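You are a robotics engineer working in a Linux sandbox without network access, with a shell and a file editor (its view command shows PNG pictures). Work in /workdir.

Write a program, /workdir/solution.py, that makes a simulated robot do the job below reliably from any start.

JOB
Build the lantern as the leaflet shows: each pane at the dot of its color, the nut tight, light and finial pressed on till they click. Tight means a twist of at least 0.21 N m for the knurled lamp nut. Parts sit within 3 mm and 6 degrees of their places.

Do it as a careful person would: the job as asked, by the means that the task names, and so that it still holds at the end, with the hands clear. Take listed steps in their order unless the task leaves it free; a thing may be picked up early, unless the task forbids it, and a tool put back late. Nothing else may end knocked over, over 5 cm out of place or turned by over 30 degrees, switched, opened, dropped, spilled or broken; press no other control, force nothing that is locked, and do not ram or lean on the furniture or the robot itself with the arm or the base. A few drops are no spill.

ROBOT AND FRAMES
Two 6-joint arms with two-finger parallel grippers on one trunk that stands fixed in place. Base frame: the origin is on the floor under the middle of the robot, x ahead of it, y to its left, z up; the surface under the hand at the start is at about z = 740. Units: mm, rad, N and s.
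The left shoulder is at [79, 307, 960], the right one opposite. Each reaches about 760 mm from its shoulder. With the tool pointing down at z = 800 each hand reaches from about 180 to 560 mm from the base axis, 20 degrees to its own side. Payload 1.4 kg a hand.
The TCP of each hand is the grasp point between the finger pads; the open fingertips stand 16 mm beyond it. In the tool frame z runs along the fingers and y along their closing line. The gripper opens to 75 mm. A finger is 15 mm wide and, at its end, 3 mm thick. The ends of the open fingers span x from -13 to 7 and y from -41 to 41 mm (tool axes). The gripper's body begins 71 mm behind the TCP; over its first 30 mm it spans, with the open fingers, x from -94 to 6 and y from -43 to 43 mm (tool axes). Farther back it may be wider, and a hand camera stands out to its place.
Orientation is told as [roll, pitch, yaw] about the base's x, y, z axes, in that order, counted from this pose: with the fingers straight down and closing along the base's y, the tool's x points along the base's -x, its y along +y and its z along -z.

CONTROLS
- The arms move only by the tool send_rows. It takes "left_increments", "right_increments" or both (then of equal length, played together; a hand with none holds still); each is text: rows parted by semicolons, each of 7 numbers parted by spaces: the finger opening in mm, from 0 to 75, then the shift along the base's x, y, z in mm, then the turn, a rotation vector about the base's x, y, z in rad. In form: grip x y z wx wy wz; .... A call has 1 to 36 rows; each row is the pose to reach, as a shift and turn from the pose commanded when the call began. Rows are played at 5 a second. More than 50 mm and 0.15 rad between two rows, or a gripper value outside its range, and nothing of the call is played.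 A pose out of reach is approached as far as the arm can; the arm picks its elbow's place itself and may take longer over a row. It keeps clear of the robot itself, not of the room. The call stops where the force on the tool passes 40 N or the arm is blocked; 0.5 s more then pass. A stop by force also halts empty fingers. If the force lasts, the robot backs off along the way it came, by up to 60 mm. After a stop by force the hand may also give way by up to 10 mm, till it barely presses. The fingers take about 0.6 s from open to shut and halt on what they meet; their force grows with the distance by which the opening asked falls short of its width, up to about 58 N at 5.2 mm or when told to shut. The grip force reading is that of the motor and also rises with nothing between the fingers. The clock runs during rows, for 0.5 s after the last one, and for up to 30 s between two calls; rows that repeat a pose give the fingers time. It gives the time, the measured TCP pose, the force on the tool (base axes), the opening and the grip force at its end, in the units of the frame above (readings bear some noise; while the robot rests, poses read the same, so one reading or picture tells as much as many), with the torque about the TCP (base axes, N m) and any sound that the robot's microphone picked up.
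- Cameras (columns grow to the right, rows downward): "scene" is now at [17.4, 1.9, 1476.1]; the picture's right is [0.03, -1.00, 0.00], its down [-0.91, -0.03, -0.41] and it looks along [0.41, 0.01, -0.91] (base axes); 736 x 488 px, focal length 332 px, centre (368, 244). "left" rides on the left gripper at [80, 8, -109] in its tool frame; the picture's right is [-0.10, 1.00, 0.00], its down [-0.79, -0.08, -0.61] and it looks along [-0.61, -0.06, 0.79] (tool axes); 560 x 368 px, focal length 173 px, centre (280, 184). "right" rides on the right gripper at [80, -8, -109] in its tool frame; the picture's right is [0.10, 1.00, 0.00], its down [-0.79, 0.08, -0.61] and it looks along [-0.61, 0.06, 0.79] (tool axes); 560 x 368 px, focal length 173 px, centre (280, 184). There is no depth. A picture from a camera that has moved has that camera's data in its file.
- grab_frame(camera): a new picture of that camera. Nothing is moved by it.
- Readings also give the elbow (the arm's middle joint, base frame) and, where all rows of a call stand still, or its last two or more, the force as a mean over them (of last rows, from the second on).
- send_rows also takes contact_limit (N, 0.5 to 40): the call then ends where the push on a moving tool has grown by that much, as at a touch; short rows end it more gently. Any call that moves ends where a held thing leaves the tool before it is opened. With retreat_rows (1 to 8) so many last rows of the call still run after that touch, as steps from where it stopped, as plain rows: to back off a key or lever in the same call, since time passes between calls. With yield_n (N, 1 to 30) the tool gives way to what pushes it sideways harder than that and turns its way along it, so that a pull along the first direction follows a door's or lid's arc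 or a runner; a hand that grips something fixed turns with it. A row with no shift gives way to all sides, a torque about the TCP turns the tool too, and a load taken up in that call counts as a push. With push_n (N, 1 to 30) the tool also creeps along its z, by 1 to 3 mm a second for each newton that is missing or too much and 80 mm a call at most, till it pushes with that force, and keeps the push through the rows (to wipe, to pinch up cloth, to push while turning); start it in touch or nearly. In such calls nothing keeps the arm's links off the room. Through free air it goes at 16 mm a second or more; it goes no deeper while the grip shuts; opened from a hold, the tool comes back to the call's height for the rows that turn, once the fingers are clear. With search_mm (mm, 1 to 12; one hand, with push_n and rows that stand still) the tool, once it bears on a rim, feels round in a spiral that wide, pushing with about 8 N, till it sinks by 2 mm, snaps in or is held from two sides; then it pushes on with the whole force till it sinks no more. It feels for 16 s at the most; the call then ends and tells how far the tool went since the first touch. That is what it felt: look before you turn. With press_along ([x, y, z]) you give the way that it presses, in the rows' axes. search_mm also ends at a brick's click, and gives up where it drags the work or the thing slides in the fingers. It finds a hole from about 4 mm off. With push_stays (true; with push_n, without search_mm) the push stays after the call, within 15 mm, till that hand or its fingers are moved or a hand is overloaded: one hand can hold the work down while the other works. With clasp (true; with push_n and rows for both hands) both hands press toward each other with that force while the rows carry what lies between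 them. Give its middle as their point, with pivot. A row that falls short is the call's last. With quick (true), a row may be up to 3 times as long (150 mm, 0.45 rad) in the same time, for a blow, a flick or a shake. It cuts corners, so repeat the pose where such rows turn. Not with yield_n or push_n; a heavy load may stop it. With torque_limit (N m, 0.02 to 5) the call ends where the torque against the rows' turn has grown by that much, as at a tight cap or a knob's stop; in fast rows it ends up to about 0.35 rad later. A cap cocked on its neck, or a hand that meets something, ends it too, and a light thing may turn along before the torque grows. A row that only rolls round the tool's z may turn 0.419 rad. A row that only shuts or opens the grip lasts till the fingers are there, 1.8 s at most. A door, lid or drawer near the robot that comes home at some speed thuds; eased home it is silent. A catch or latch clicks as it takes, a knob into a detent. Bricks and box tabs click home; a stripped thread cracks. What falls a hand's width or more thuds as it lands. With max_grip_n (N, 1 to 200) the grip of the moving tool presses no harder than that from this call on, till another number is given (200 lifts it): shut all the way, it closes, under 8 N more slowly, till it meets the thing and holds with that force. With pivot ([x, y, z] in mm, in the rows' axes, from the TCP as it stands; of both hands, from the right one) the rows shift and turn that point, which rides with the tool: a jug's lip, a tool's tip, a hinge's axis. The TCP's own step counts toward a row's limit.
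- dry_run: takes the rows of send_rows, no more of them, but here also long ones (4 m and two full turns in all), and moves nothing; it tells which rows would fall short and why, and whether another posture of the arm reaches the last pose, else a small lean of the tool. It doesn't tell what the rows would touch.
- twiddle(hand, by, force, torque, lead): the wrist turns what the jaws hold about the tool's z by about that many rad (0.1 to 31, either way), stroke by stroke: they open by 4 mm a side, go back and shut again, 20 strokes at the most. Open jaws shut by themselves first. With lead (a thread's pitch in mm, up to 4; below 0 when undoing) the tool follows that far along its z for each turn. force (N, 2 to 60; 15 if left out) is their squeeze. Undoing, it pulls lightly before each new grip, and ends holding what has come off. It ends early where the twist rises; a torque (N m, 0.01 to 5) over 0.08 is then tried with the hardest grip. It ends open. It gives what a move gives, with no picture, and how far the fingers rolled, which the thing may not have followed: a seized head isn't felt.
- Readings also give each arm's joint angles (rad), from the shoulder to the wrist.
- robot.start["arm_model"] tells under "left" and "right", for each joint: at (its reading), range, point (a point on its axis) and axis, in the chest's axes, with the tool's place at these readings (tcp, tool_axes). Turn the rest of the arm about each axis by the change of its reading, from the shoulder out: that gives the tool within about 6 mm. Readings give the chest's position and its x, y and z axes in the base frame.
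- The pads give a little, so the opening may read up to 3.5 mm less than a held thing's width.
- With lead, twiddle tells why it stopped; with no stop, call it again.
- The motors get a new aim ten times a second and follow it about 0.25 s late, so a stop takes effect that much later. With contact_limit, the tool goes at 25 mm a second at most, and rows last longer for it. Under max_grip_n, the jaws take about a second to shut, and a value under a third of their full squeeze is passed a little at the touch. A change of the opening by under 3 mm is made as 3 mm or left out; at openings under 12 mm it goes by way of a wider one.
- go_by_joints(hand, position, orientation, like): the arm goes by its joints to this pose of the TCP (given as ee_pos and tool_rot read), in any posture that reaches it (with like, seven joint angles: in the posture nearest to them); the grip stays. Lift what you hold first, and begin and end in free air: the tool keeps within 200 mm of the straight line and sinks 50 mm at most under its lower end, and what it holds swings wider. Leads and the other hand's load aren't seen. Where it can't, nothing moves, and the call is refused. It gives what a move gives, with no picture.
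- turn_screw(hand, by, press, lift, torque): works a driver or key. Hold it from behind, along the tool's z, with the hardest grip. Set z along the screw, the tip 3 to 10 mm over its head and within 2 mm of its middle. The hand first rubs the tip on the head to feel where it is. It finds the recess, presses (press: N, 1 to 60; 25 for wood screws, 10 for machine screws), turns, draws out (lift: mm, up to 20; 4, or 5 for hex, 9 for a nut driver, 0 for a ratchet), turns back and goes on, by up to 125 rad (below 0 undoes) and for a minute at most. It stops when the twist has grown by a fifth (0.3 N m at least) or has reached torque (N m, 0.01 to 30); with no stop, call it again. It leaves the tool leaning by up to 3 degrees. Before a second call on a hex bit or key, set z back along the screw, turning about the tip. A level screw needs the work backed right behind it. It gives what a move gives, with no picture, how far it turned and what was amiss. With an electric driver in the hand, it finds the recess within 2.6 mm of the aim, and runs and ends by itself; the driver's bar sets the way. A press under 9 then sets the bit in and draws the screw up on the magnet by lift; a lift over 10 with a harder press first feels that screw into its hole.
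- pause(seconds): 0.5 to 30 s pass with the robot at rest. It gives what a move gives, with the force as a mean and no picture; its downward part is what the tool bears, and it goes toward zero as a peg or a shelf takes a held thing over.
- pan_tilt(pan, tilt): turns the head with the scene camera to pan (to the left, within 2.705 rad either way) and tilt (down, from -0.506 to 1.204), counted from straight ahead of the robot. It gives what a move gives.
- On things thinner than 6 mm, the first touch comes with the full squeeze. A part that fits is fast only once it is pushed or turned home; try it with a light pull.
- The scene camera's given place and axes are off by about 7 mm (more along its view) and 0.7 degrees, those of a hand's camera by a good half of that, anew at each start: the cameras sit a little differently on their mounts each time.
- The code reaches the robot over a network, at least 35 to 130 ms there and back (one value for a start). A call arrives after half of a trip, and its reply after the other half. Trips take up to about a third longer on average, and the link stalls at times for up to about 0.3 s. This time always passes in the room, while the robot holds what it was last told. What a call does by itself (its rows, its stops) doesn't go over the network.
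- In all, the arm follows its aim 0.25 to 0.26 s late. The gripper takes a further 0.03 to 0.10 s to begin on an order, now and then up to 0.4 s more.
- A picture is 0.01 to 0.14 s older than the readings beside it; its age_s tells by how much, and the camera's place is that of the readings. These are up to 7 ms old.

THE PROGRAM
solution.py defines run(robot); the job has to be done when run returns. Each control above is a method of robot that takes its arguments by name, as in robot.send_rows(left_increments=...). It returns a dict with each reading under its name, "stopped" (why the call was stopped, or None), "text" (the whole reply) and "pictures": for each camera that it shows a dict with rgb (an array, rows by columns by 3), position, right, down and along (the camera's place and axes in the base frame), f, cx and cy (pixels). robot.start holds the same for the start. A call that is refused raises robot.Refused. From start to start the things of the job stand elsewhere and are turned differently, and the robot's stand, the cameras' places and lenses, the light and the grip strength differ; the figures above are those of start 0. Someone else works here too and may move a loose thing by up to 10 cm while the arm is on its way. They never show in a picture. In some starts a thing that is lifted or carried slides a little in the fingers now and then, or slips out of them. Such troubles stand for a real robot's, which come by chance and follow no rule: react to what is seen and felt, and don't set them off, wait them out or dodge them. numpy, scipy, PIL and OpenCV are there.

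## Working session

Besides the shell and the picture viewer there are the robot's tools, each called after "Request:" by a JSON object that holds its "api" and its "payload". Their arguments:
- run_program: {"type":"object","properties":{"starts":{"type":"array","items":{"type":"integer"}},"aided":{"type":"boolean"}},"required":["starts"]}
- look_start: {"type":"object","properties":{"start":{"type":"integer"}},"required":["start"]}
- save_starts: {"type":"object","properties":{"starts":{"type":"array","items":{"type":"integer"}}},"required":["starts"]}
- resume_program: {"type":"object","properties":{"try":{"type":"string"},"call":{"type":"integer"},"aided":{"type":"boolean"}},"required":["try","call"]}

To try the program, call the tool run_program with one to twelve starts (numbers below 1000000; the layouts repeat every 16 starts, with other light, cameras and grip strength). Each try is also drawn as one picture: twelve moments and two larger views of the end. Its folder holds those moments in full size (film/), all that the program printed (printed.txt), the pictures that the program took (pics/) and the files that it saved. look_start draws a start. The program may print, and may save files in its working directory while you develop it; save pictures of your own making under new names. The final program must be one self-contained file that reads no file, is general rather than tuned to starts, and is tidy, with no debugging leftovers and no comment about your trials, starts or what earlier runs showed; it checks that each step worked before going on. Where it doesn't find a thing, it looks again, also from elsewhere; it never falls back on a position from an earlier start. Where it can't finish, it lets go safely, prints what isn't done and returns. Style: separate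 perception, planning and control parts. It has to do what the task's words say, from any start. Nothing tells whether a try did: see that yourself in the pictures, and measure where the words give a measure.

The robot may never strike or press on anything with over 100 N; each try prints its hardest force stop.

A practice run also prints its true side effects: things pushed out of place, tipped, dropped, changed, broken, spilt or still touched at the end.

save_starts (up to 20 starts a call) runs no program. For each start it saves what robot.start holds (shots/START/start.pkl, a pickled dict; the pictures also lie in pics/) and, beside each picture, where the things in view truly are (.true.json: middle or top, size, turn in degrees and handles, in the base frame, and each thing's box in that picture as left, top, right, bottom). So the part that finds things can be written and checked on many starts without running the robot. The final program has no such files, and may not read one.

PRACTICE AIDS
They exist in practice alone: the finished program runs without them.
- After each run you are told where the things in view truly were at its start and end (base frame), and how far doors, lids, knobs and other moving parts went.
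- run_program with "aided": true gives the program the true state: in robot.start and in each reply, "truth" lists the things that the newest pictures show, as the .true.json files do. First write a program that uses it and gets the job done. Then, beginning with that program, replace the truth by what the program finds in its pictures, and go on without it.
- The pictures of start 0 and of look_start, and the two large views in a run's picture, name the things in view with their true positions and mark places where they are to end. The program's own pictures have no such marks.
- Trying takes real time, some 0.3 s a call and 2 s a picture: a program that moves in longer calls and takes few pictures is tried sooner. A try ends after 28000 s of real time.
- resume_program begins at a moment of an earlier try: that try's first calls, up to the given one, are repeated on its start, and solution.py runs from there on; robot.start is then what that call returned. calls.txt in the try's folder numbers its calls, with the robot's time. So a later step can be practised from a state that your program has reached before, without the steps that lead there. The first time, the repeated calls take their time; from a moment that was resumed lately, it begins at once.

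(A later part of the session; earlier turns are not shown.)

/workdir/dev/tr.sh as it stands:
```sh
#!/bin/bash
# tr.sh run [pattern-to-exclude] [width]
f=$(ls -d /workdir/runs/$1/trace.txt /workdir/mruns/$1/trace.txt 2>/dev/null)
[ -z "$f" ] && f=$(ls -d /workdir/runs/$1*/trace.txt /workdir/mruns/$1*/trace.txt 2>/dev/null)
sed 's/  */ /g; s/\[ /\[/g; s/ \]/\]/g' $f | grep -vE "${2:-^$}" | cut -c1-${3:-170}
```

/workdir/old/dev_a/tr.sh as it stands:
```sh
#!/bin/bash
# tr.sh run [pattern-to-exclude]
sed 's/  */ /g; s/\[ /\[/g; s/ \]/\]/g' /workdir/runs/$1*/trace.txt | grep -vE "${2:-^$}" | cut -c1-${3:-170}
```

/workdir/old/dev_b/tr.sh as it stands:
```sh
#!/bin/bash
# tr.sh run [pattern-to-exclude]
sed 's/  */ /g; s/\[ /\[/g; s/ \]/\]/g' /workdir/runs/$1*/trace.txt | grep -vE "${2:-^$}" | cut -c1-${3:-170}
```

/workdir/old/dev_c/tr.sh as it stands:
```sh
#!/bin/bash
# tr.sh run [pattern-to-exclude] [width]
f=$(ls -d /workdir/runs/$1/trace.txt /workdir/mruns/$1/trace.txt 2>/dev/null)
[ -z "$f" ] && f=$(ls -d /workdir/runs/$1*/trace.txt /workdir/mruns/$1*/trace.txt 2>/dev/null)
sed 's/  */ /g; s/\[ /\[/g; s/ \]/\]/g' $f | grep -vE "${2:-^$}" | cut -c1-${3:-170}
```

```bash
cd /workdir; for s in 4 9 10 11; do echo == $s; dev/tr.sh 030_start$s 'cal |search|  fit|settle| go |mount|hues|  own' 200 | grep -vE "align|measure"; done
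```

```text
== 4
[43] MOVE light right 1.5 tilt 55.0 from [374.74 -65.81 740.] to [416.19 114.39 764.] clock 68.2
[43] checkpoint
[45] aim light 0.48 [136] [-0.45 -0.47 0.8 0. -0. -0.]
[47] aim light 0.36 [136] [-0.55 0.13 0.56 -0. -0. -0.]
[49] shut [-1.09 1.16 -0.89] F [-0.3 0. 1.2] T [0.1 0.04 0.] gap 48.7/51 
[53] fit [0.44 0.42 0.58 0.73] [96 96 104 154] sd [0.42 0.32 0.65]
[58] fit [0.48 0.51 0.63 0.72] [97 100 111 144] sd [0.37 0.27 0.59]
[59] C 32 [0.34 0.83 -144.23 0. -0. 0.] F [-0.8 0.6 2.5] T [-0.02 0.12 0.] gap 48.7/52 
[59] LOWER C want 143.79 went [0.34 0.83 -144.23 0. -0. 0.] time 7.3
[61] fit [0.36 0.53 0.64 0.6] [100 42 280 147] sd [0.23 0.21 0.31]
[61] AT light C [0.71 -0.47 26.17]
[69] fit [0.51 0.51 0.69 0.71] [97 101 112 138] sd [0.35 0.24 0.57]
[74] fit [0.49 0.51 0.65 0.72] [98 101 115 142] sd [0.35 0.23 0.57]
[75] stopped: stopped in row 13 (right hand): the force on the tool changed by as much as was asked; the commanded pose now lies on the row's line, as far along as the tool got
[75] an arm was held up: stopped in row 13 (right hand): the force on the tool changed by as much as was asked; the commanded pose now lies on the row's line, as far along as the tool got
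[75] D 31 [1.73 0.88 -44.51 0.01 -0.01 -0.] F [-5.5 -5.7 -0.6] T [0.06 -0.1 -0.04] gap 48.7/51 stopped in row 13 (right hand): the force on the tool changed by as much as was asked; the commanded pose
[75] LOWER D want 143.24 went [1.73 0.88 -44.51 0.01 -0.01 -0.] time 3.7
[77] fit [0.37 0.48 0.6 0.67] [99 93 174 141] sd [0.36 0.27 0.48]
[77] AT light D [1.05 0.58 126.84]
[84] fit [0.46 0.49 0.66 0.71] [98 102 115 140] sd [0.37 0.24 0.57]
[91] fit [0.48 0.54 0.65 0.71] [100 102 117 142] sd [0.34 0.21 0.53]
[92] E 16 [1.67 0.78 -52.18 -0. 0. -0.] F [-0.6 0. 3.1] T [-0.06 0.11 0.02] gap 48.7/51 
[93] E 16 [1.49 1.26 -106.04 -0. 0. -0.] F [-0.3 0.2 3.1] T [-0.06 0.14 0.04] gap 48.7/51 
[94] E 11 [2. 1.55 -142.53 -0. 0. -0.] F [-0.5 0.2 3.2] T [-0.02 0.1 -0.03] gap 48.7/51 
[94] LOWER E want 143.5 went [2. 1.55 -142.53 -0. 0. -0.] time 10.7
[96] fit [0.36 0.52 0.65 0.62] [104 42 278 146] sd [0.23 0.22 0.31]
[96] AT light E [1.05 0.72 27.03]
[101] fit [0.46 0.51 0.59 0.72] [98 103 124 141] sd [0.38 0.26 0.6]
[109] fit [0.49 0.46 0.66 0.71] [103 102 120 143] sd [0.37 0.22 0.55]
[115] fit [0.49 0.47 0.66 0.71] [103 102 117 142] sd [0.36 0.21 0.53]
[116] A 16 [0.83 1.31 -45.66 -0. -0. -0.] F [-0.2 -0.1 3.] T [-0.05 0.14 0.06] gap 48.7/51 
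[117] A 16 [1.63 1.62 -45.98 0. -0.01 -0.01] F [-2.2 -2.6 6.4] T [-0.08 0.13 0.04] gap 48.7/51 
[117] LOWER A want 144.48 went [1.63 1.62 -45.98 0. -0.01 -0.01] time 8.0
[119] fit [0.4 0.52 0.59 0.66] [99 91 176 139] sd [0.32 0.27 0.47]
[119] AT light A [1.43 0.77 126.5]
[126] fit [0.5 0.52 0.65 0.72] [121 102 119 139] sd [0.36 0.22 0.54]
[131] fit [0.49 0.44 0.66 0.73] [121 100 116 142] sd [0.35 0.2 0.52]
[132] B 16 [-0.06 1.22 -45.9 0. -0. 0.] F [-0.4 -0. 3.2] T [-0.05 0.14 0.02] gap 48.7/52 
[133] B 16 [0.74 1.72 -46.71 0.01 -0.01 -0.] F [-4.4 -4.8 8.4] T [-0.02 0.08 0.02] gap 48.7/51 
[133] LOWER B want 144.21 went [0.74 1.72 -46.71 0.01 -0.01 -0.] time 8.0
[135] fit [0.4 0.55 0.61 0.69] [114 94 177 141] sd [0.31 0.28 0.45]
[135] AT light B [1.63 0.71 126.54]
[136] PUSH light 1 6 [1.63 0.71 126.34] [0. -0. 0.] F [-4.8 -4.8 8.4] T [-0.1 0.1 0.05] gap 48.7/51 
[137] PUSH light 1 6 [1.83 0.71 126.24] [0. 0. -0.] F [-5.7 -6. 8.5] T [-0.07 0.17 0.05] gap 48.7/51 
[138] PUSH light 1 10 [2.3 2.2 126.11] [0.44 -0.44 0.06] F [-5.9 -6.7 11.7] T [-0.12 0.23 0.] gap 48.7/51 
[139] PUSH light 1 10 [2.09 2.16 126.34] [0.63 -0.66 0.] F [-3.9 -4.2 11.9] T [-0.13 0.16 0.06] gap 48.7/51 
[140] PUSH light 1 14 [4.89 5.18 127.03] [1.86 -1.7 -0.04] F [-5.8 -5.9 14.1] T [-0.15 0.18 0.01] gap 48.7/51 
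[141] PUSH light 1 18 [7.35 9.17 128.1] [3.92 -3.45 0.12] F [-6.3 -6.2 16.] T [-0.15 0.15 0.07] gap 48.7/51 
[142] PUSH light 1 22 [9.49 13.66 128.29] [6.4 -5.76 0.02] F [-6.9 -7.2 17.6] T [-0.16 0.1 0.04] gap 48.7/51 
[143] PUSH light 1 26 [8.98 13.4 125.68] [9.08 -8.08 -0.01] F [-7.7 -8.4 19.7] T [-0.05 0.01 0.05] gap 48.7/51 
[144] PUSH light 1 30 [4.82 8.44 116.32] [11.15 -9.91 -0.13] F [-8.5 -10.1 21.9] T [-0.03 -0.04 0.01] gap 48.7/51 
[146] fit [0.27 0.11 0.23 0.46] [105 112 144 116] sd [0.43 0.28 0.62]
[146] TROUBLE the base is not where it was
[146] checkpoint
[158] MOVE light right 1.41 tilt 55.0 from [500.17 -316.3 740.] to [404.55 -39.11 764.] clock 273.7
[158] checkpoint
[160] aim light 0.42 [137] [0.75 -4.08 0.5 -0. -0. 0.]
[162] aim light 0.38 [136] [1.28 0.62 0.92 -0. 0. 0.]
[164] shut [-0.87 0.66 0.62] F [0.3 0. 2.9] T [0.09 0.09 -0.03] gap 48.7/51 
[168] fit [0.43 0.46 0.63 0.71] [97 91 96 120] sd [0.48 0.32 0.74]
[172] fit [0.46 0.47 0.77 0.69] [95 94 104 111] sd [0.44 0.28 0.68]
[175] fit [0.45 0.44 0.75 0.69] [96 93 105 112] sd [0.47 0.31 0.72]
[176] C 32 [0.9 0.8 -140.97 0. -0.01 0.] F [0.4 0.4 3.1] T [-0.01 0.13 0.05] gap 48.7/51 
[176] LOWER C want 143.22 went [0.9 0.8 -140.97 0. -0.01 0.] time 7.3
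[178] fit [0.28 0.46 0.65 0.57] [97 40 245 110] sd [0.24 0.23 0.36]
[178] AT light C [0.35 -0.77 28.07]
[183] fit [0.51 0.48 0.75 0.69] [96 94 104 106] sd [0.43 0.28 0.67]
[190] fit [0.44 0.44 0.77 0.69] [96 94 104 109] sd [0.46 0.31 0.71]
[195] fit [0.45 0.46 0.77 0.69] [97 92 105 110] sd [0.45 0.3 0.71]
[196] D 31 [1.11 0.49 -141.15 0. -0.01 -0.] F [-0.1 0.5 2.9] T [0.01 0.12 0.] gap 48.7/50 
[196] LOWER D want 142.44 went [1.11 0.49 -141.15 0. -0.01 -0.] time 7.0
[198] fit [0.32 0.48 0.64 0.54] [97 38 246 110] sd [0.25 0.26 0.38]
[198] AT light D [0.75 -1.2 26.7]
[204] fit [0.47 0.42 0.75 0.69] [95 94 95 104] sd [0.44 0.28 0.69]
[210] fit [0.45 0.42 0.76 0.69] [97 94 105 106] sd [0.46 0.3 0.72]
[211] E 16 [1.07 -0.23 -53.27 -0. 0. 0.] F [-0.5 0.2 3.] T [-0.1 0.13 -0.04] gap 48.7/51 
[212] E 16 [0.12 2.53 -59.94 0.02 -0. 0.01] F [-5.4 -6.2 8.6] T [0.05 0.1 0.04] gap 48.7/51 
[213] E 16 [0.17 1.52 -69.18 0. 0.01 0.01] F [-5.3 -6.3 8.2] T [-0.01 0.14 -0.03] gap 48.7/51 
[214] E 16 [1.26 0.76 -122.24 0. 0.01 0.01] F [-0.3 -0.4 3.5] T [-0.02 0.12 -0.01] gap 48.7/51 
[215] E 5 [1.63 0.93 -138.49 0. 0.01 0.01] F [0.1 0. 3.6] T [-0.03 0.15 0.01] gap 48.7/51 
[216] E 1 [1.49 1.31 -141.94 0. 0.01 0.] F [-0.1 -0.6 3.2] T [0. 0.09 -0.04] gap 48.7/51 
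[216] LOWER E want 142.33 went [1.49 1.31 -141.94 0. 0.01 0.] time 17.7
[218] fit [0.36 0.49 0.64 0.6] [97 39 247 109] sd [0.25 0.21 0.36]
[218] AT light E [0.64 -1.25 25.79]
[227] fit [0.49 0.47 0.7 0.64] [97 93 89 99] sd [0.47 0.32 0.72]
[231] fit [0.56 0.46 0.74 0.66] [120 93 94 101] sd [0.44 0.29 0.7]
[232] A 16 [0.92 0.11 -46.76 -0. 0. -0.] F [-0.4 0.2 3.] T [-0.07 0.11 -0.06] gap 48.7/52 
[233] A 16 [0.75 0.89 -94.27 -0. 0. 0.] F [-0.3 0.1 3.2] T [-0.02 0.1 0.02] gap 48.7/51 
[234] A 14 [1.22 0.81 -137.08 -0. 0. 0.] F [-0.1 -0.2 3.6] T [-0.01 0.12 0.03] gap 48.7/51 
[235] A 1 [1.44 0.61 -138.75 -0. 0. -0.] F [-0.2 -0.8 4.] T [-0.08 0.11 0.] gap 48.7/51 
[236] A 1 [1.08 1.41 -140.43 0. 0. 0.] F [-1.6 -1. 4.1] T [-0.04 0.15 0.04] gap 48.7/51 
[237] A 1 [1.11 1.3 -142.11 -0. 0. 0.] F [-0.4 -0.6 4.] T [-0.05 0.14 0.01] gap 48.7/51 
[237] LOWER A want 143.57 went [1.11 1.3 -142.11 -0. 0. 0.] time 13.6
[239] fit [0.43 0.52 0.64 0.57] [97 36 239 105] sd [0.24 0.24 0.34]
[239] AT light A [0.79 0.34 27.75]
[246] fit [0.42 0.47 0.72 0.67] [98 95 98 98] sd [0.45 0.27 0.69]
[251] fit [0.5 0.45 0.75 0.67] [118 95 97 99] sd [0.43 0.3 0.7]
[252] B 16 [0.86 0.68 -49.82 -0. -0. -0.] F [-0. -0.2 2.9] T [0. 0.13 -0.01] gap 48.7/52 
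[253] B 16 [2.03 1.18 -99.06 -0. -0. -0.] F [-0. -0.2 3.2] T [-0.04 0.13 0.01] gap 48.7/52 
[254] B 13 [2.38 1.21 -139.79 -0. 0. -0.] F [0.2 -0.2 3.3] T [-0.02 0.14 0.03] gap 48.7/51 
[255] B 1 [2.53 1.11 -142.16 -0. -0. -0.] F [0.2 0.6 2.2] T [-0.02 0.1 0.07] gap 48.7/50 
[255] LOWER B want 143.83 went [2.53 1.11 -142.16 -0. -0. -0.] time 11.9
[257] fit [0.44 0.53 0.64 0.56] [97 36 242 105] sd [0.25 0.23 0.35]
[257] AT light B [0.96 0.04 27.59]
[258] PUSH light 1 6 [0.18 2.41 12.9] [0.68 0.07 0.67] F [-2.8 -2.9 7.6] T [-0.17 0.17 -0.02] gap 48.7/51 
[259] PUSH light 1 6 [0.29 1.91 8.51] [0.83 -0.13 0.58] F [-1.8 -2.4 6.5] T [-0.03 0.13 0.04] gap 48.7/51 
[260] heard: snap
[260] PUSH light 1 10 [0.68 2.05 -0.53] [1.51 -0.38 0.94] F [-4.9 -5.1 11.4] T [-0.03 0.01 -0.1] gap 48.7/51 heard: snap
[261] PUSH light 1 10 [1.32 3.65 -1.26] [3.08 -1.45 1.31] F [-4.9 -6.5 13.] T [-0.14 0.16 -0.07] gap 48.7/51 
[263] fit [0.5 0.14 0.53 0.46] [72 5 222 109] sd [0.66 0.26 0.96]
[263] AT light [1.03 2.29 0.03]
[264] TROUBLE an arm was held up: out of reach
[264] checkpoint
[264] Traceback (most recent call last):
 File "solution.py", line 49, in run
 job.build()
 ~~~~~~~~~^^
 File "/workdir/dev/p9_job.py", line 27, in build
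 self.persist(lambda: self.fill(places))
 ~~~~~~~~~~~~^^^^^^^^^^^^^^^^^^^^^^^^^^^
 File "/workdir/dev/p9_job.py", line 43, in persist
 raise Trouble("too many troubles at one step")
lib.Trouble: too many troubles at one step

== 9
[43] MOVE light right 1.86 tilt 55.0 from [272.32 -184.45 740.] to [415.04 -40.47 764.] clock 66.2
[43] checkpoint
[45] aim light 0.56 [136] [0.2 4.28 0.58 -0. 0. -0.]
[47] aim light 0.59 [136] [-0.1 -3.36 0.86 0. -0. -0.]
[49] shut [0.47 -0.44 0.03] F [-0.2 0.4 1.6] T [0.07 0.03 0.05] gap 48.4/57 
[53] fit [0.37 0.51 0.69 0.6] [93 61 105 112] sd [0.35 0.23 0.59]
[57] fit [0.37 0.59 0.75 0.61] [93 60 106 98] sd [0.35 0.24 0.56]
[58] A 16 [0.18 1.73 -29.81 0.01 -0.01 0.] F [-1.7 -0.3 3.9] T [0.1 -0.03 0.05] gap 48.4/57 
[59] A 16 [-0.74 0.84 -70.61 0. -0. 0.] F [0.4 0.6 2.6] T [-0.06 0.13 0.02] gap 48.4/57 
[60] A 16 [-0.6 1.32 -120.58 0. 0. 0.01] F [0.1 0.4 3.2] T [-0.01 0.13 0.03] gap 48.4/57 
[61] A 6 [-0.14 1.69 -138.02 0. 0. 0.01] F [-0. 0.5 3.6] T [-0.03 0.16 0.03] gap 48.4/57 
[62] A 1 [-0.03 1.8 -138.62 0. 0. 0.01] F [-0.4 0.4 3.8] T [-0.02 0.17 0.01] gap 48.4/57 
[62] LOWER A want 142.66 went [-0.03 1.8 -138.62 0. 0. 0.01] time 14.1
[64] fit [0.41 0.54 0.7 0.57] [93 8 265 96] sd [0.25 0.19 0.43]
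[64] AT light A [0.39 0.04 31.13]
[69] fit [0.36 0.54 0.69 0.62] [94 60 104 97] sd [0.35 0.25 0.57]
[72] fit [0.5 0.61 0.74 0.64] [97 60 94 94] sd [0.37 0.23 0.59]
[73] B 16 [0.68 0.67 -45.92 0. -0.01 0.] F [-1.7 -0.6 4.6] T [-0.15 0.37 0.04] gap 48.4/56 
[74] B 16 [-0.93 0.22 -56.29 0.02 -0.03 0.] F [-0.4 0.1 5.2] T [-0.06 0.06 0.05] gap 48.4/57 
[75] B 16 [-1.09 0.6 -107.33 0.01 -0.02 0.] F [1.2 1. 3.6] T [-0.03 0.15 0.02] gap 48.4/57 
[76] B 10 [-0.48 0.25 -139.8 0.01 -0.02 0.] F [0.5 1. 3.6] T [-0.03 0.13 0.] gap 48.4/57 
[77] B 1 [-0.85 0.66 -142.39 0.01 -0.02 0.] F [-1. 0.1 4.6] T [0. 0.08 -0.02] gap 48.4/57 
[78] B 1 [-0.82 0.77 -144.98 0.01 -0.02 0.] F [-1. 0.5 3.5] T [-0.05 0.09 0.] gap 48.4/56 
[78] LOWER B want 144.62 went [-0.82 0.77 -144.98 0.01 -0.02 0.] time 15.6
[80] fit [0.36 0.44 0.66 0.51] [98 3 270 98] sd [0.38 0.24 0.65]
[80] AT light B [-0.79 -0.32 26.81]
[86] fit [0.34 0.55 0.72 0.62] [103 57 100 93] sd [0.35 0.21 0.58]
[90] fit [0.4 0.53 0.74 0.64] [94 60 97 93] sd [0.36 0.22 0.6]
[93] fit [0.37 0.57 0.73 0.65] [93 59 102 93] sd [0.35 0.21 0.59]
[94] stopped: stopped in row 12 (right hand): the force on the tool changed by as much as was asked; the commanded pose now lies on the row's line, as far along as the tool got
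[94] an arm was held up: stopped in row 12 (right hand): the force on the tool changed by as much as was asked; the commanded pose now lies on the row's line, as far along as the tool got
[94] C 31 [0.98 1.76 -44.15 0.01 -0.01 0.] F [-4.6 -2.8 0.5] T [0.09 -0.09 0.02] gap 48.4/57 stopped in row 12 (right hand): the force on the tool changed by as much as was asked; the commanded pose n
[94] LOWER C want 143.77 went [0.98 1.76 -44.15 0.01 -0.01 0.] time 3.1
[96] fit [0.35 0.6 0.72 0.69] [95 59 157 66] sd [0.3 0.28 0.45]
[96] AT light C [1.62 0.93 127.67]
[101] fit [0.43 0.57 0.75 0.64] [83 63 92 91] sd [0.37 0.28 0.61]
[104] fit [0.44 0.62 0.73 0.65] [69 62 94 94] sd [0.36 0.24 0.61]
[105] stopped: stopped in row 12 (right hand): the force on the tool changed by as much as was asked; the commanded pose now lies on the row's line, as far along as the tool got
[105] an arm was held up: stopped in row 12 (right hand): the force on the tool changed by as much as was asked; the commanded pose now lies on the row's line, as far along as the tool got
[105] D 31 [0.19 1.28 -44.43 0.01 -0.01 0.01] F [-1.8 -1. -0.2] T [0.02 -0.02 0.02] gap 48.4/56 stopped in row 12 (right hand): the force on the tool changed by as much as was asked; the commanded pos
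[105] LOWER D want 142.83 went [0.19 1.28 -44.43 0.01 -0.01 0.01] time 3.3
[107] fit [0.42 0.59 0.71 0.69] [69 63 157 65] sd [0.31 0.24 0.44]
[107] AT light D [0.67 1.07 126.12]
[112] fit [0.41 0.59 0.72 0.64] [69 62 79 93] sd [0.4 0.28 0.7]
[117] fit [0.39 0.55 0.69 0.67] [69 64 76 94] sd [0.4 0.25 0.64]
[118] E 16 [4.61 2.72 -29.13 0.02 -0.02 -0.] F [-3.3 -1.6 5.8] T [0.08 0. -0.01] gap 48.4/56 
[119] E 16 [7.34 5.11 -28.57 0.03 -0.04 0.] F [-8.2 -5. 10.1] T [-0.09 0.27 0.03] gap 48.4/57 
[119] LOWER E want 142.51 went [7.34 5.11 -28.57 0.03 -0.04 0.] time 7.7
[121] fit [0.48 0.56 0.62 0.27] [70 67 94 73] sd [0.39 0.28 0.54]
[121] AT light E [5.31 3.1 143.56]
[122] PUSH light 2 6 [3.12 1.89 142.36] [-0.41 0.55 0.08] F [-6.7 -3.9 8.7] T [-0.05 0.19 0.02] gap 48.4/56 
[123] PUSH light 2 6 [4.04 2.57 142.32] [-0.16 0.23 0.06] F [-6.9 -4. 8.7] T [-0.11 0.27 0.05] gap 48.1/56 
[124] PUSH light 2 10 [5.47 3.38 143.1] [0.18 -0.16 0.09] F [-9.3 -5.8 11.9] T [-0.09 0.27 0.05] gap 48.1/57 
[125] PUSH light 2 10 [8.09 5.87 144.56] [0.8 -1.05 0.07] F [-8.2 -5. 12.1] T [-0.08 0.25 0.02] gap 48.1/56 
[126] PUSH light 2 14 [9.46 6.88 144.85] [1.16 -1.5 0.05] F [-8.9 -4.3 14.6] T [-0.1 0.23 -0.02] gap 48.1/57 
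[127] PUSH light 2 18 [15.96 11.38 147.01] [2.7 -3.78 0.17] F [-9.1 -4.9 15.9] T [-0.11 0.17 0.03] gap 48.1/56 
[128] PUSH light 2 22 [25.38 17.97 148.89] [4.93 -7.18 0.11] F [-8.7 -4.6 16.9] T [-0.06 0.04 0.01] gap 47.8/55 
[129] PUSH light 2 26 [33.06 24.7 145.33] [7.44 -10.03 0.15] F [-8.9 -4. 18.9] T [-0.07 0.09 -0.04] gap 47.6/52 
[130] PUSH light 2 30 [40.62 32.67 144.41] [10.64 -13.63 0.43] F [-9.6 -4.3 22.8] T [-0.12 0.09 -0.06] gap 47.3/52 
[132] fit [0.13 0.1 0.12 0.23] [49 63 52 77] sd [0.57 0.32 0.98]
[132] TROUBLE the base is not where it was
[132] checkpoint
[138] checkpoint
[138] Traceback (most recent call last):
 File "solution.py", line 49, in run
 job.build()
 ~~~~~~~~~^^
 File "/workdir/dev/p9_job.py", line 27, in build
 self.persist(lambda: self.fill(places))
 ~~~~~~~~~~~~^^^^^^^^^^^^^^^^^^^^^^^^^^^
 File "/workdir/dev/p9_job.py", line 43, in persist
 raise Trouble("too many troubles at one step")
lib.Trouble: too many troubles at one step

== 10
[43] MOVE light left 2.79 tilt 55.0 from [293.53 -230.35 740.] to [361.86 -94.73 764.] clock 69.3
[43] checkpoint
[45] aim light 0.55 [137] [-1.59 -3.25 -0.2 -0. 0. -0.]
[47] aim light 0.37 [136] [2.1 -1.04 -0.72 0. 0. 0.]
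[49] shut [0.48 -2.28 -0.01] F [-1.7 6.1 3.5] T [0.04 -0.01 -0.04] gap 48.7/56 
[53] fit [0.46 0.58 0.68 0.79] [98 103 114 170] sd [0.35 0.19 0.56]
< truncated lines 208-234 >
...commanded pose now lies on the row's line, as far along as the tool got
[108] C 31 [0.47 -1.04 -44.43 -0.01 -0. -0.] F [-2. 5.2 0.7] T [0.06 0.03 0.01] gap 48.7/56 stopped in row 13 (left hand): the force on the tool changed by as much as was asked; the commanded pose now
[108] LOWER C want 143.01 went [0.47 -1.04 -44.43 -0.01 -0. -0.] time 3.3
[110] fit [0.34 0.52 0.73 0.78] [100 105 165 138] sd [0.33 0.18 0.45]
[110] AT light C [-0.01 -0.88 126.42]
[118] fit [0.48 0.55 0.71 0.81] [100 112 108 138] sd [0.34 0.18 0.55]
[119] stopped: stopped in row 30 (left hand): the force on the tool changed by as much as was asked; the commanded pose now lies on the row's line, as far along as the tool got
[119] an arm was held up: stopped in row 30 (left hand): the force on the tool changed by as much as was asked; the commanded pose now lies on the row's line, as far along as the tool got
[119] D 31 [0.94 -1.35 -131.05 -0.01 0. -0.01] F [-3.6 6.5 -1.3] T [-0.4 -0.24 0.05] gap 48.7/56 stopped in row 30 (left hand): the force on the tool changed by as much as was asked; the commanded pos
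[119] LOWER D want 142.87 went [0.94 -1.35 -131.05 -0.01 0. -0.01] time 6.9
[121] fit [0.5 0.52 0.75 0.72] [101 54 256 127] sd [0.23 0.19 0.28]
[121] AT light D [0.47 -0.15 38.85]
[122] PUSH light 0 6 [1.06 0.89 35.9] [-0.44 -0.17 0.34] F [-1.6 5.1 5.6] T [-0.04 0. -0.03] gap 48.7/56 
[123] PUSH light 0 6 [0.13 0.14 32.95] [-1.15 -0.26 -0.27] F [-1.4 3.2 6.6] T [0.01 0.12 -0.07] gap 48.7/56 
[124] PUSH light 0 10 [0.84 0.4 10.43] [-1.26 -0.36 -0.17] F [1. -0.6 4.4] T [-0.05 0.03 0.] gap 48.7/56 
[125] PUSH light 0 10 [1. 0.34 6.13] [-1.67 -0.5 -0.47] F [-1.4 4.3 9.9] T [0.09 0.18 -0.02] gap 48.7/56 
[126] heard: snap
[126] PUSH light 0 14 [0.59 -0.29 -0.5] [-2.23 -0.7 -0.72] F [-0.9 3.6 11.6] T [0.27 0.44 -0.07] gap 48.7/56 heard: snap
[128] fit [0.54 0.18 0.6 0.64] [78 8 251 139] sd [0.53 0.26 0.73]
[128] AT light [0.29 -0.57 1.85]
[129] TROUBLE an arm was held up: out of reach
[129] checkpoint
[130] MOVE light right 1.53 tilt 60.0 from [362.91 -100.44 764.] to [362.91 -100.44 764.] clock 224.7
[130] checkpoint
[132] aim light 0.68 [327] [1.45 0.19 1.21 -0. 0. -0.01]
[132] own 0.63 [96] [-0.19 -0.36 0.45 0.01 -0.01 0.]
[134] aim light 0.65 [298] [0.7 0.13 0.46 0. -0. -0.]
[134] own 0.69 [56] [1.31 1.43 -0.01 0. -0.01 -0.]
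[136] shut [-0.78 0.55 -0.08] F [-1.1 -0.2 4.1] T [-0.09 0.12 -0.03] gap 47.3/56 
[137] heard: pop
[140] fit [0.54 0.51 0.64 0.72] [105 91 81 323] sd [0.39 0.24 0.61]
[145] fit [0.58 0.49 0.8 0.71] [106 93 91 316] sd [0.42 0.2 0.59]
[146] E 16 [0.37 -0.76 -54.5 -0. 0. -0.] F [-0.4 -0.2 3.] T [0.01 0.14 0.] gap 47.3/56 
[147] E 16 [0.23 -0.27 -108.35 -0.01 0.01 0.] F [-0.7 -0.7 3.6] T [-0.05 0.17 -0.03] gap 47.3/56 
[148] E 9 [0.24 0.22 -137.23 -0. 0.01 0.] F [-0.8 -0.8 3.9] T [-0.02 0.13 -0.01] gap 47.3/56 
[149] E 1 [0.19 0.53 -140.61 -0. 0.01 0.] F [-1.3 -1.9 5.2] T [-0.03 0.12 0.] gap 47.3/56 
[149] LOWER E want 141.9 went [0.19 0.53 -140.61 -0. 0.01 0.] time 11.0
[151] fit [0.63 0.52 0.74 0.65] [95 73 262 288] sd [0.19 0.19 0.23]
[151] AT light E [-0.41 0.25 28.88]
[156] fit [0.56 0.43 0.73 0.71] [106 94 72 318] sd [0.38 0.2 0.58]
[160] fit [0.6 0.52 0.77 0.71] [106 95 73 321] sd [0.38 0.2 0.59]
[161] A 16 [0.16 0.06 -31.32 0.01 -0. 0.01] F [-0.9 -0.8 3.4] T [0.06 -0.02 0.03] gap 47.3/56 
[162] A 16 [-0.74 -1.03 -45.24 0.01 -0.01 0.01] F [-0.8 -0.6 3.4] T [-0.02 0.1 -0.02] gap 47.3/56 
[163] A 16 [-0.71 -0.72 -58.95 0.01 -0.01 0.01] F [-0.5 1. 4.] T [0.04 0.15 -0.02] gap 47.3/56 
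[164] A 16 [-0.41 -0.59 -79.11 0. -0. 0.01] F [-0.6 1.3 4.] T [-0.07 0.1 -0.03] gap 47.3/56 
[165] A 16 [-0.21 -0.51 -109.74 0. -0. 0.01] F [-0.5 1.9 4.2] T [-0.05 0.15 -0.04] gap 47.3/56 
[166] A 10 [0.24 -0.72 -141. 0.01 0. 0.01] F [-0.1 1.9 4.2] T [-0.08 0.11 -0.04] gap 47.3/56 
[167] A 1 [0.16 -0.71 -142.8 0.01 0. 0.01] F [-0.4 1. 5.2] T [-0.06 0.14 -0.03] gap 47.3/56 
[167] LOWER A want 144.68 went [0.16 -0.71 -142.8 0.01 0. 0.01] time 22.5
[169] fit [0.61 0.46 0.72 0.69] [91 82 287 290] sd [0.2 0.18 0.25]
[169] AT light A [0.43 0.39 28.4]
[175] fit [0.58 0.56 0.78 0.72] [105 94 77 323] sd [0.39 0.21 0.61]
[181] fit [0.59 0.48 0.77 0.7] [105 95 71 320] sd [0.37 0.19 0.55]
[182] B 16 [0.63 2.47 -43.77 0.02 -0.01 0.01] F [-1.2 -1.2 4.5] T [-0.21 0.18 -0.01] gap 47.3/56 
[183] B 16 [-0.1 -1.91 -44.28 0.03 -0.03 0.02] F [-1.2 -2.1 5.9] T [0.03 0.1 -0.08] gap 47.3/56 
[183] LOWER B want 143.82 went [-0.1 -1.91 -44.28 0.03 -0.03 0.02] time 7.9
[185] fit [0.63 0.49 0.8 0.68] [89 92 140 324] sd [0.3 0.18 0.44]
[185] AT light B [-0.15 -0.03 127.29]
[193] fit [0.5 0.51 0.79 0.71] [104 97 65 319] sd [0.39 0.22 0.59]
[197] fit [0.54 0.51 0.77 0.71] [104 99 67 316] sd [0.4 0.22 0.6]
[198] C 31 [-0.37 0.39 -143.84 0. 0. 0.] F [-0.2 -0.9 4.5] T [0. 0.17 -0.01] gap 47.3/56 
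[198] LOWER C want 143.17 went [-0.37 0.39 -143.84 0. 0. 0.] time 7.1
[200] fit [0.58 0.49 0.7 0.65] [88 87 270 291] sd [0.2 0.17 0.24]
[200] AT light C [-0.15 0.41 25.28]
[205] fit [0.56 0.46 0.72 0.71] [104 96 66 319] sd [0.4 0.22 0.6]
[211] fit [0.57 0.51 0.8 0.72] [104 95 66 317] sd [0.4 0.22 0.59]
[215] fit [0.57 0.5 0.76 0.7] [105 95 68 319] sd [0.36 0.19 0.54]
[216] D 31 [0.11 0.39 -143.34 0. 0. 0.] F [0.1 -0.1 3.8] T [-0.01 0.17 -0.02] gap 47.3/56 
[216] LOWER D want 144.21 went [0.11 0.39 -143.34 0. 0. 0.] time 7.0
[218] fit [0.58 0.46 0.71 0.66] [88 89 269 292] sd [0.2 0.18 0.25]
[218] AT light D [0.37 0.57 26.54]
[219] PUSH light 0 6 [-0.02 2.06 16.23] [1. -0.5 0.8] F [-4. -4.6 9.8] T [-0.35 0.31 0.03] gap 47.3/56 
[220] PUSH light 0 6 [0.1 1.92 16.08] [1.84 -1.06 1.24] F [-3.6 -4.2 11.1] T [-0.31 0.36 0.1] gap 47.3/56 
[221] PUSH light 0 10 [0.59 0.91 15.67] [2.28 -1.69 1.17] F [-3.1 -3. 12.6] T [-0.4 0.44 -0.01] gap 47.3/56 
[222] PUSH light 0 10 [0.98 0.57 15.55] [2.67 -2.14 1.28] F [-2.9 -2.1 12.1] T [-0.33 0.48 -0.08] gap 47.3/56 
[223] PUSH light 0 14 [1.05 0.31 15.13] [3.42 -3.51 1.51] F [-2.5 -1.5 13.6] T [-0.2 0.55 0.01] gap 47.3/56 
[224] PUSH light 0 18 [1.31 0.4 8.07] [1.23 -3.16 1.54] F [-3.2 -1.4 15.5] T [0.41 0.23 0.] gap 47.3/56 
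[225] checkpoint
[225] Traceback (most recent call last):
 File "solution.py", line 49, in run
 job.build()
 ~~~~~~~~~^^
 File "/workdir/dev/p9_job.py", line 27, in build
 self.persist(lambda: self.fill(places))
 ~~~~~~~~~~~~^^^^^^^^^^^^^^^^^^^^^^^^^^^
 File "/workdir/dev/p9_job.py", line 43, in persist
 raise Trouble("too many troubles at one step")
lib.Trouble: too many troubles at one step

== 11
[43] MOVE light right 1.65 tilt 55.0 from [326.95 -46.86 740.] to [464.69 113.12 764.] clock 69.6
[43] checkpoint
[45] aim light 0.62 [136] [0.66 -0.27 -0.71 0. 0. 0.]
[47] aim light 0.59 [132] [0.53 1. 0.23 0. -0. 0.]
[49] shut [0.08 -0.54 -0.07] F [-1.6 -0.3 2.9] T [0.02 0.12 -0.01] gap 48.1/57 
[53] fit [0.56 0.59 0.74 0.63] [70 73 127 156] sd [0.43 0.24 0.58]
[58] fit [0.54 0.53 0.81 0.66] [70 70 124 147] sd [0.42 0.24 0.58]
[62] fit [0.49 0.6 0.79 0.67] [70 73 127 143] sd [0.41 0.24 0.56]
[63] C 31 [1.06 0.68 -140.57 -0. -0. 0.] F [-0.7 -0.1 4.3] T [-0.06 0.14 -0.03] gap 48.1/57 
[63] LOWER C want 142.08 went [1.06 0.68 -140.57 -0. -0. 0.] time 7.1
[65] fit [0.49 0.57 0.73 0.62] [70 46 292 136] sd [0.23 0.23 0.27]
[65] AT light C [0.49 0.64 28.3]
[70] fit [0.55 0.55 0.81 0.67] [70 77 115 144] sd [0.42 0.25 0.59]
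[71] D 31 [0.49 0.39 -142.61 -0. -0. 0.] F [-0.7 0.7 3.5] T [-0.06 0.1 -0.05] gap 48.1/57 
[71] LOWER D want 143.75 went [0.49 0.39 -142.61 -0. -0. 0.] time 7.0
[73] fit [0.49 0.6 0.72 0.6] [69 40 294 135] sd [0.21 0.23 0.26]
[73] AT light D [0.16 0.63 27.96]
[78] fit [0.48 0.56 0.8 0.68] [69 79 114 144] sd [0.44 0.28 0.61]
[81] fit [0.47 0.56 0.79 0.67] [69 76 119 145] sd [0.43 0.27 0.59]
[82] E 16 [1.52 2.16 -44.03 0.01 -0.01 0.] F [-1.4 -1. 4.5] T [-0.2 0.22 -0.04] gap 47.8/56 
[83] E 16 [2.3 3.3 -44.02 0.02 -0.01 0.] F [-6.3 -6.1 9.9] T [-0.12 0.24 0.07] gap 47.6/55 
[83] LOWER E want 141.85 went [2.3 3.3 -44.02 0.02 -0.01 0.] time 7.9
[85] fit [0.62 0.5 0.76 0.62] [69 68 177 137] sd [0.3 0.22 0.4]
[85] AT light E [1.05 2. 127.7]
[90] fit [0.67 0.43 0.81 0.67] [69 72 119 143] sd [0.4 0.23 0.53]
[94] fit [0.62 0.53 0.79 0.66] [69 70 116 145] sd [0.39 0.23 0.54]
[95] A 16 [2.1 2.19 -29.95 0.01 -0.01 -0.] F [-1.8 -1.5 4.1] T [-0.04 0.06 0.02] gap 47.6/55 
[96] A 16 [1.94 2.42 -30. 0.02 -0.02 -0.] F [-1.6 -1.3 6.] T [-0.12 0.13 -0.01] gap 47.6/55 
[96] LOWER A want 141.79 went [1.94 2.42 -30. 0.02 -0.02 -0.] time 7.9
[98] fit [0.63 0.5 0.78 0.64] [69 72 150 135] sd [0.34 0.24 0.46]
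[98] AT light A [2.37 1.65 141.11]
[104] fit [0.66 0.5 0.78 0.68] [69 70 116 144] sd [0.4 0.25 0.55]
[105] B 16 [-0.17 0.96 -46.09 0. -0. 0.] F [-0.8 0. 3.2] T [-0.06 0.15 -0.02] gap 47.6/55 
[106] B 16 [-0.6 1.12 -86.72 -0. 0. 0.] F [-2. -1.3 4.] T [-0.1 0.14 0.02] gap 47.6/54 
[107] B 16 [-0.27 1.25 -137.23 -0. 0. 0.] F [-0.9 -0.1 3.6] T [-0.07 0.18 0.01] gap 47.6/55 
[108] B 1 [-0.35 1.44 -140.01 -0. 0. 0.] F [-0.9 -0.2 4.1] T [-0.05 0.13 -0.01] gap 47.6/54 
[108] LOWER B want 141.6 went [-0.35 1.44 -140.01 -0. 0. 0.] time 12.4
[110] fit [0.55 0.45 0.73 0.6] [69 41 289 134] sd [0.24 0.27 0.29]
[110] AT light B [-0.47 -0.2 29.13]
[111] PUSH light 0 6 [0.22 0.57 14.73] [0.12 -0.13 0.] F [-3.6 -3.2 6.] T [-0.11 0.2 -0.02] gap 47.6/54 
[112] PUSH light 0 6 [0.37 0.62 14.53] [0.2 -0.22 0.] F [-5.4 -4.4 9.8] T [-0.16 0.18 -0.04] gap 47.6/54 
[113] PUSH light 0 10 [0.8 1.72 5.49] [0.71 -0.69 0.17] F [-6. -5.4 10.6] T [-0.23 0.36 0.] gap 47.6/54 
[114] PUSH light 0 10 [0.67 2.02 3.81] [1.26 -1.28 0.05] F [-5.3 -5.2 11.6] T [-0.14 0.17 0.] gap 47.6/54 
[115] heard: snap
[115] PUSH light 0 14 [1.9 3.85 0.91] [3. -3.26 0.16] F [-4.4 -4.3 11.2] T [-0.15 0.16 0.03] gap 47.6/54 heard: snap
[117] fit [0.47 0.29 0.5 0.53] [39 13 83 141] sd [0.5 0.34 0.59]
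[117] AT light [0.44 4.43 1.97]
[118] TROUBLE an arm was held up: out of reach
[118] checkpoint
[119] MOVE light left 1.53 tilt 60.0 from [468.49 112.42 764.] to [468.49 112.42 764.] clock 198.7
[119] checkpoint
[121] aim light 0.62 [334] [0.39 1.84 0.51 0. 0. -0.01]
[121] own 0.36 [96] [-0.21 0.28 0.17 -0. -0.01 0.]
[123] aim light 0.61 [311] [0.22 -0.18 0.02 -0. -0. 0.]
[123] own 0.37 [55] [0.63 -0.02 -0.29 0. -0. -0.]
[125] shut [0.6 0.61 0.03] F [-3.4 3.3 6.2] T [0.05 0.12 -0.08] gap 48.7/57 
[126] heard: pop
[129] fit [0.49 0.62 0.74 0.69] [70 68 73 115] sd [0.41 0.23 0.61]
[132] fit [0.5 0.61 0.75 0.79] [74 69 91 89] sd [0.39 0.26 0.61]
[133] stopped: stopped in row 12 (left hand): the force on the tool changed by as much as was asked; the commanded pose now lies on the row's line, as far along as the tool got
[133] an arm was held up: stopped in row 12 (left hand): the force on the tool changed by as much as was asked; the commanded pose now lies on the row's line, as far along as the tool got
[133] C 31 [1.03 -0.49 -45.07 -0. -0.01 0.] F [-0.8 1. -3.7] T [-0.06 -0.14 0.01] gap 48.7/57 stopped in row 12 (left hand): the force on the tool changed by as much as was asked; the commanded pose n
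[133] LOWER C want 142.82 went [1.03 -0.49 -45.07 -0. -0.01 0.] time 3.2
[135] fit [0.4 0.59 0.75 0.77] [90 62 161 61] sd [0.29 0.32 0.44]
[135] AT light C [0.63 -0.74 125.45]
[140] fit [0.4 0.67 0.72 0.76] [107 69 78 88] sd [0.41 0.26 0.63]
[141] stopped: stopped in row 13 (left hand): the force on the tool changed by as much as was asked; the commanded pose now lies on the row's line, as far along as the tool got
[141] an arm was held up: stopped in row 13 (left hand): the force on the tool changed by as much as was asked; the commanded pose now lies on the row's line, as far along as the tool got
[141] D 31 [0.46 -1.2 -46.27 -0. -0.01 -0.] F [-3.8 1.5 -1.4] T [-0.01 -0.07 0.01] gap 48.7/57 stopped in row 13 (left hand): the force on the tool changed by as much as was asked; the commanded pose 
[141] LOWER D want 143.03 went [0.46 -1.2 -46.27 -0. -0.01 -0.] time 3.3
[143] fit [0.4 0.64 0.71 0.74] [90 62 154 64] sd [0.29 0.23 0.43]
[143] AT light D [0.75 -0.45 124.25]
[148] fit [0.4 0.67 0.72 0.73] [107 70 61 88] sd [0.47 0.26 0.72]
[152] fit [0.42 0.69 0.75 0.72] [107 69 61 86] sd [0.44 0.25 0.7]
[156] fit [0.44 0.66 0.73 0.73] [106 67 61 87] sd [0.43 0.22 0.69]
[157] E 16 [0.57 -0.6 -53.69 -0. 0. -0.] F [0. 0.2 3.2] T [0.11 0.08 0.06] gap 48.7/57 
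[158] E 16 [1.44 -0.67 -106.36 -0. 0. -0.] F [0.2 0.1 3.6] T [0.11 0.07 0.02] gap 48.7/57 
[159] E 10 [1.88 -1.21 -140.84 0. 0. -0.] F [-0.7 0.5 3.6] T [0.09 0.08 0.03] gap 48.7/57 
[160] E 1 [1.79 -1.5 -143.6 -0. 0. -0.] F [-0.4 1.2 3.4] T [0.13 0.1 0.03] gap 48.7/57 
[160] LOWER E want 143.1 went [1.79 -1.5 -143.6 -0. 0. -0.] time 11.1
[162] fit [0.48 0. 0.68 0.66] [90 0 286 92] sd [0.58 0.31 0.96]
[162] AT light E [-0.22 -0.03 25.58]
[170] fit [0.42 0.65 0.77 0.74] [106 68 61 87] sd [0.42 0.22 0.69]
[173] fit [0.42 0.68 0.73 0.75] [106 70 61 86] sd [0.43 0.22 0.69]
[176] fit [0.44 0.63 0.73 0.75] [101 74 62 88] sd [0.44 0.24 0.7]
[177] A 16 [0.88 -0.92 -45.73 -0. 0. -0.] F [-0. 0.2 3.3] T [0.09 0.1 -0.04] gap 48.7/57 
[178] A 16 [1.44 -1.41 -95.85 0. 0. -0.] F [0.3 0.2 3.6] T [0.06 0.09 -0.01] gap 48.7/56 
[179] A 13 [2.11 -1.52 -135.65 0. 0. -0.] F [0.3 0.2 3.6] T [0.06 0.11 0.04] gap 48.7/57 
[180] A 2 [2.16 -1.92 -140.14 -0. 0. -0.] F [-0.3 0. 3.9] T [0.09 0.1 -0.06] gap 48.7/57 
[181] A 1 [2.17 -1.5 -141.62 -0. 0. -0.] F [-2.2 0.9 3.8] T [0.07 0.11 -0.03] gap 48.7/57 
[181] LOWER A want 142.94 went [2.17 -1.5 -141.62 -0. 0. -0.] time 12.8
[183] fit [0.47 0. 0.66 0.67] [90 0 281 94] sd [0.58 0.27 0.94]
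[183] AT light A [-0.17 -0.34 27.48]
[189] fit [0.47 0.57 0.69 0.74] [107 69 61 90] sd [0.42 0.22 0.68]
[195] fit [0.5 0.63 0.75 0.75] [107 70 61 86] sd [0.41 0.23 0.67]
[196] B 16 [1.56 0.5 -50.82 0. 0. 0.] F [-0. 0.3 3.3] T [0.11 0.06 -0.02] gap 48.7/57 
[197] B 16 [2.11 0.22 -101.32 0. 0.01 0.] F [0.3 0.2 3.5] T [0.07 0.06 0.04] gap 48.7/57 
[198] B 12 [2.17 -0.5 -139.44 0. 0.01 -0.] F [-0.2 0.5 3.6] T [0.08 0.04 -0.02] gap 48.7/57 
[199] B 1 [2.2 -0.39 -141.83 0. 0.01 -0.] F [-2.6 2.4 3.6] T [0.09 0.06 0.04] gap 48.7/57 
[199] LOWER B want 143.02 went [2.2 -0.39 -141.83 0. 0.01 -0.] time 11.6
[201] fit [0.44 0. 0.68 0.68] [91 0 281 94] sd [0.62 0.27 0.98]
[201] AT light B [0.28 -0.85 27.4]
[202] PUSH light 0 6 [2.55 -1.6 15.12] [-0.43 -0.95 0.1] F [-4.8 2.4 6.7] T [0.16 0.11 0.01] gap 48.7/57 
[203] PUSH light 0 6 [2.95 -1.48 15.09] [-0.83 -1.84 0.08] F [-5.5 3. 9.7] T [0.17 0.13 0.05] gap 48.7/58 
[204] PUSH light 0 10 [2.63 -1.65 13.82] [-1.54 -3.54 0.11] F [-3.6 2.1 9.2] T [0.04 0.03 -0.04] gap 48.7/57 
[205] checkpoint
[205] Traceback (most recent call last):
 File "solution.py", line 49, in run
 job.build()
 ~~~~~~~~~^^
 File "/workdir/dev/p9_job.py", line 27, in build
 self.persist(lambda: self.fill(places))
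 ~~~~~~~~~~~~^^^^^^^^^^^^^^^^^^^^^^^^^^^
 File "/workdir/dev/p9_job.py", line 43, in persist
 raise Trouble("too many troubles at one step")
lib.Trouble: too many troubles at one step
```

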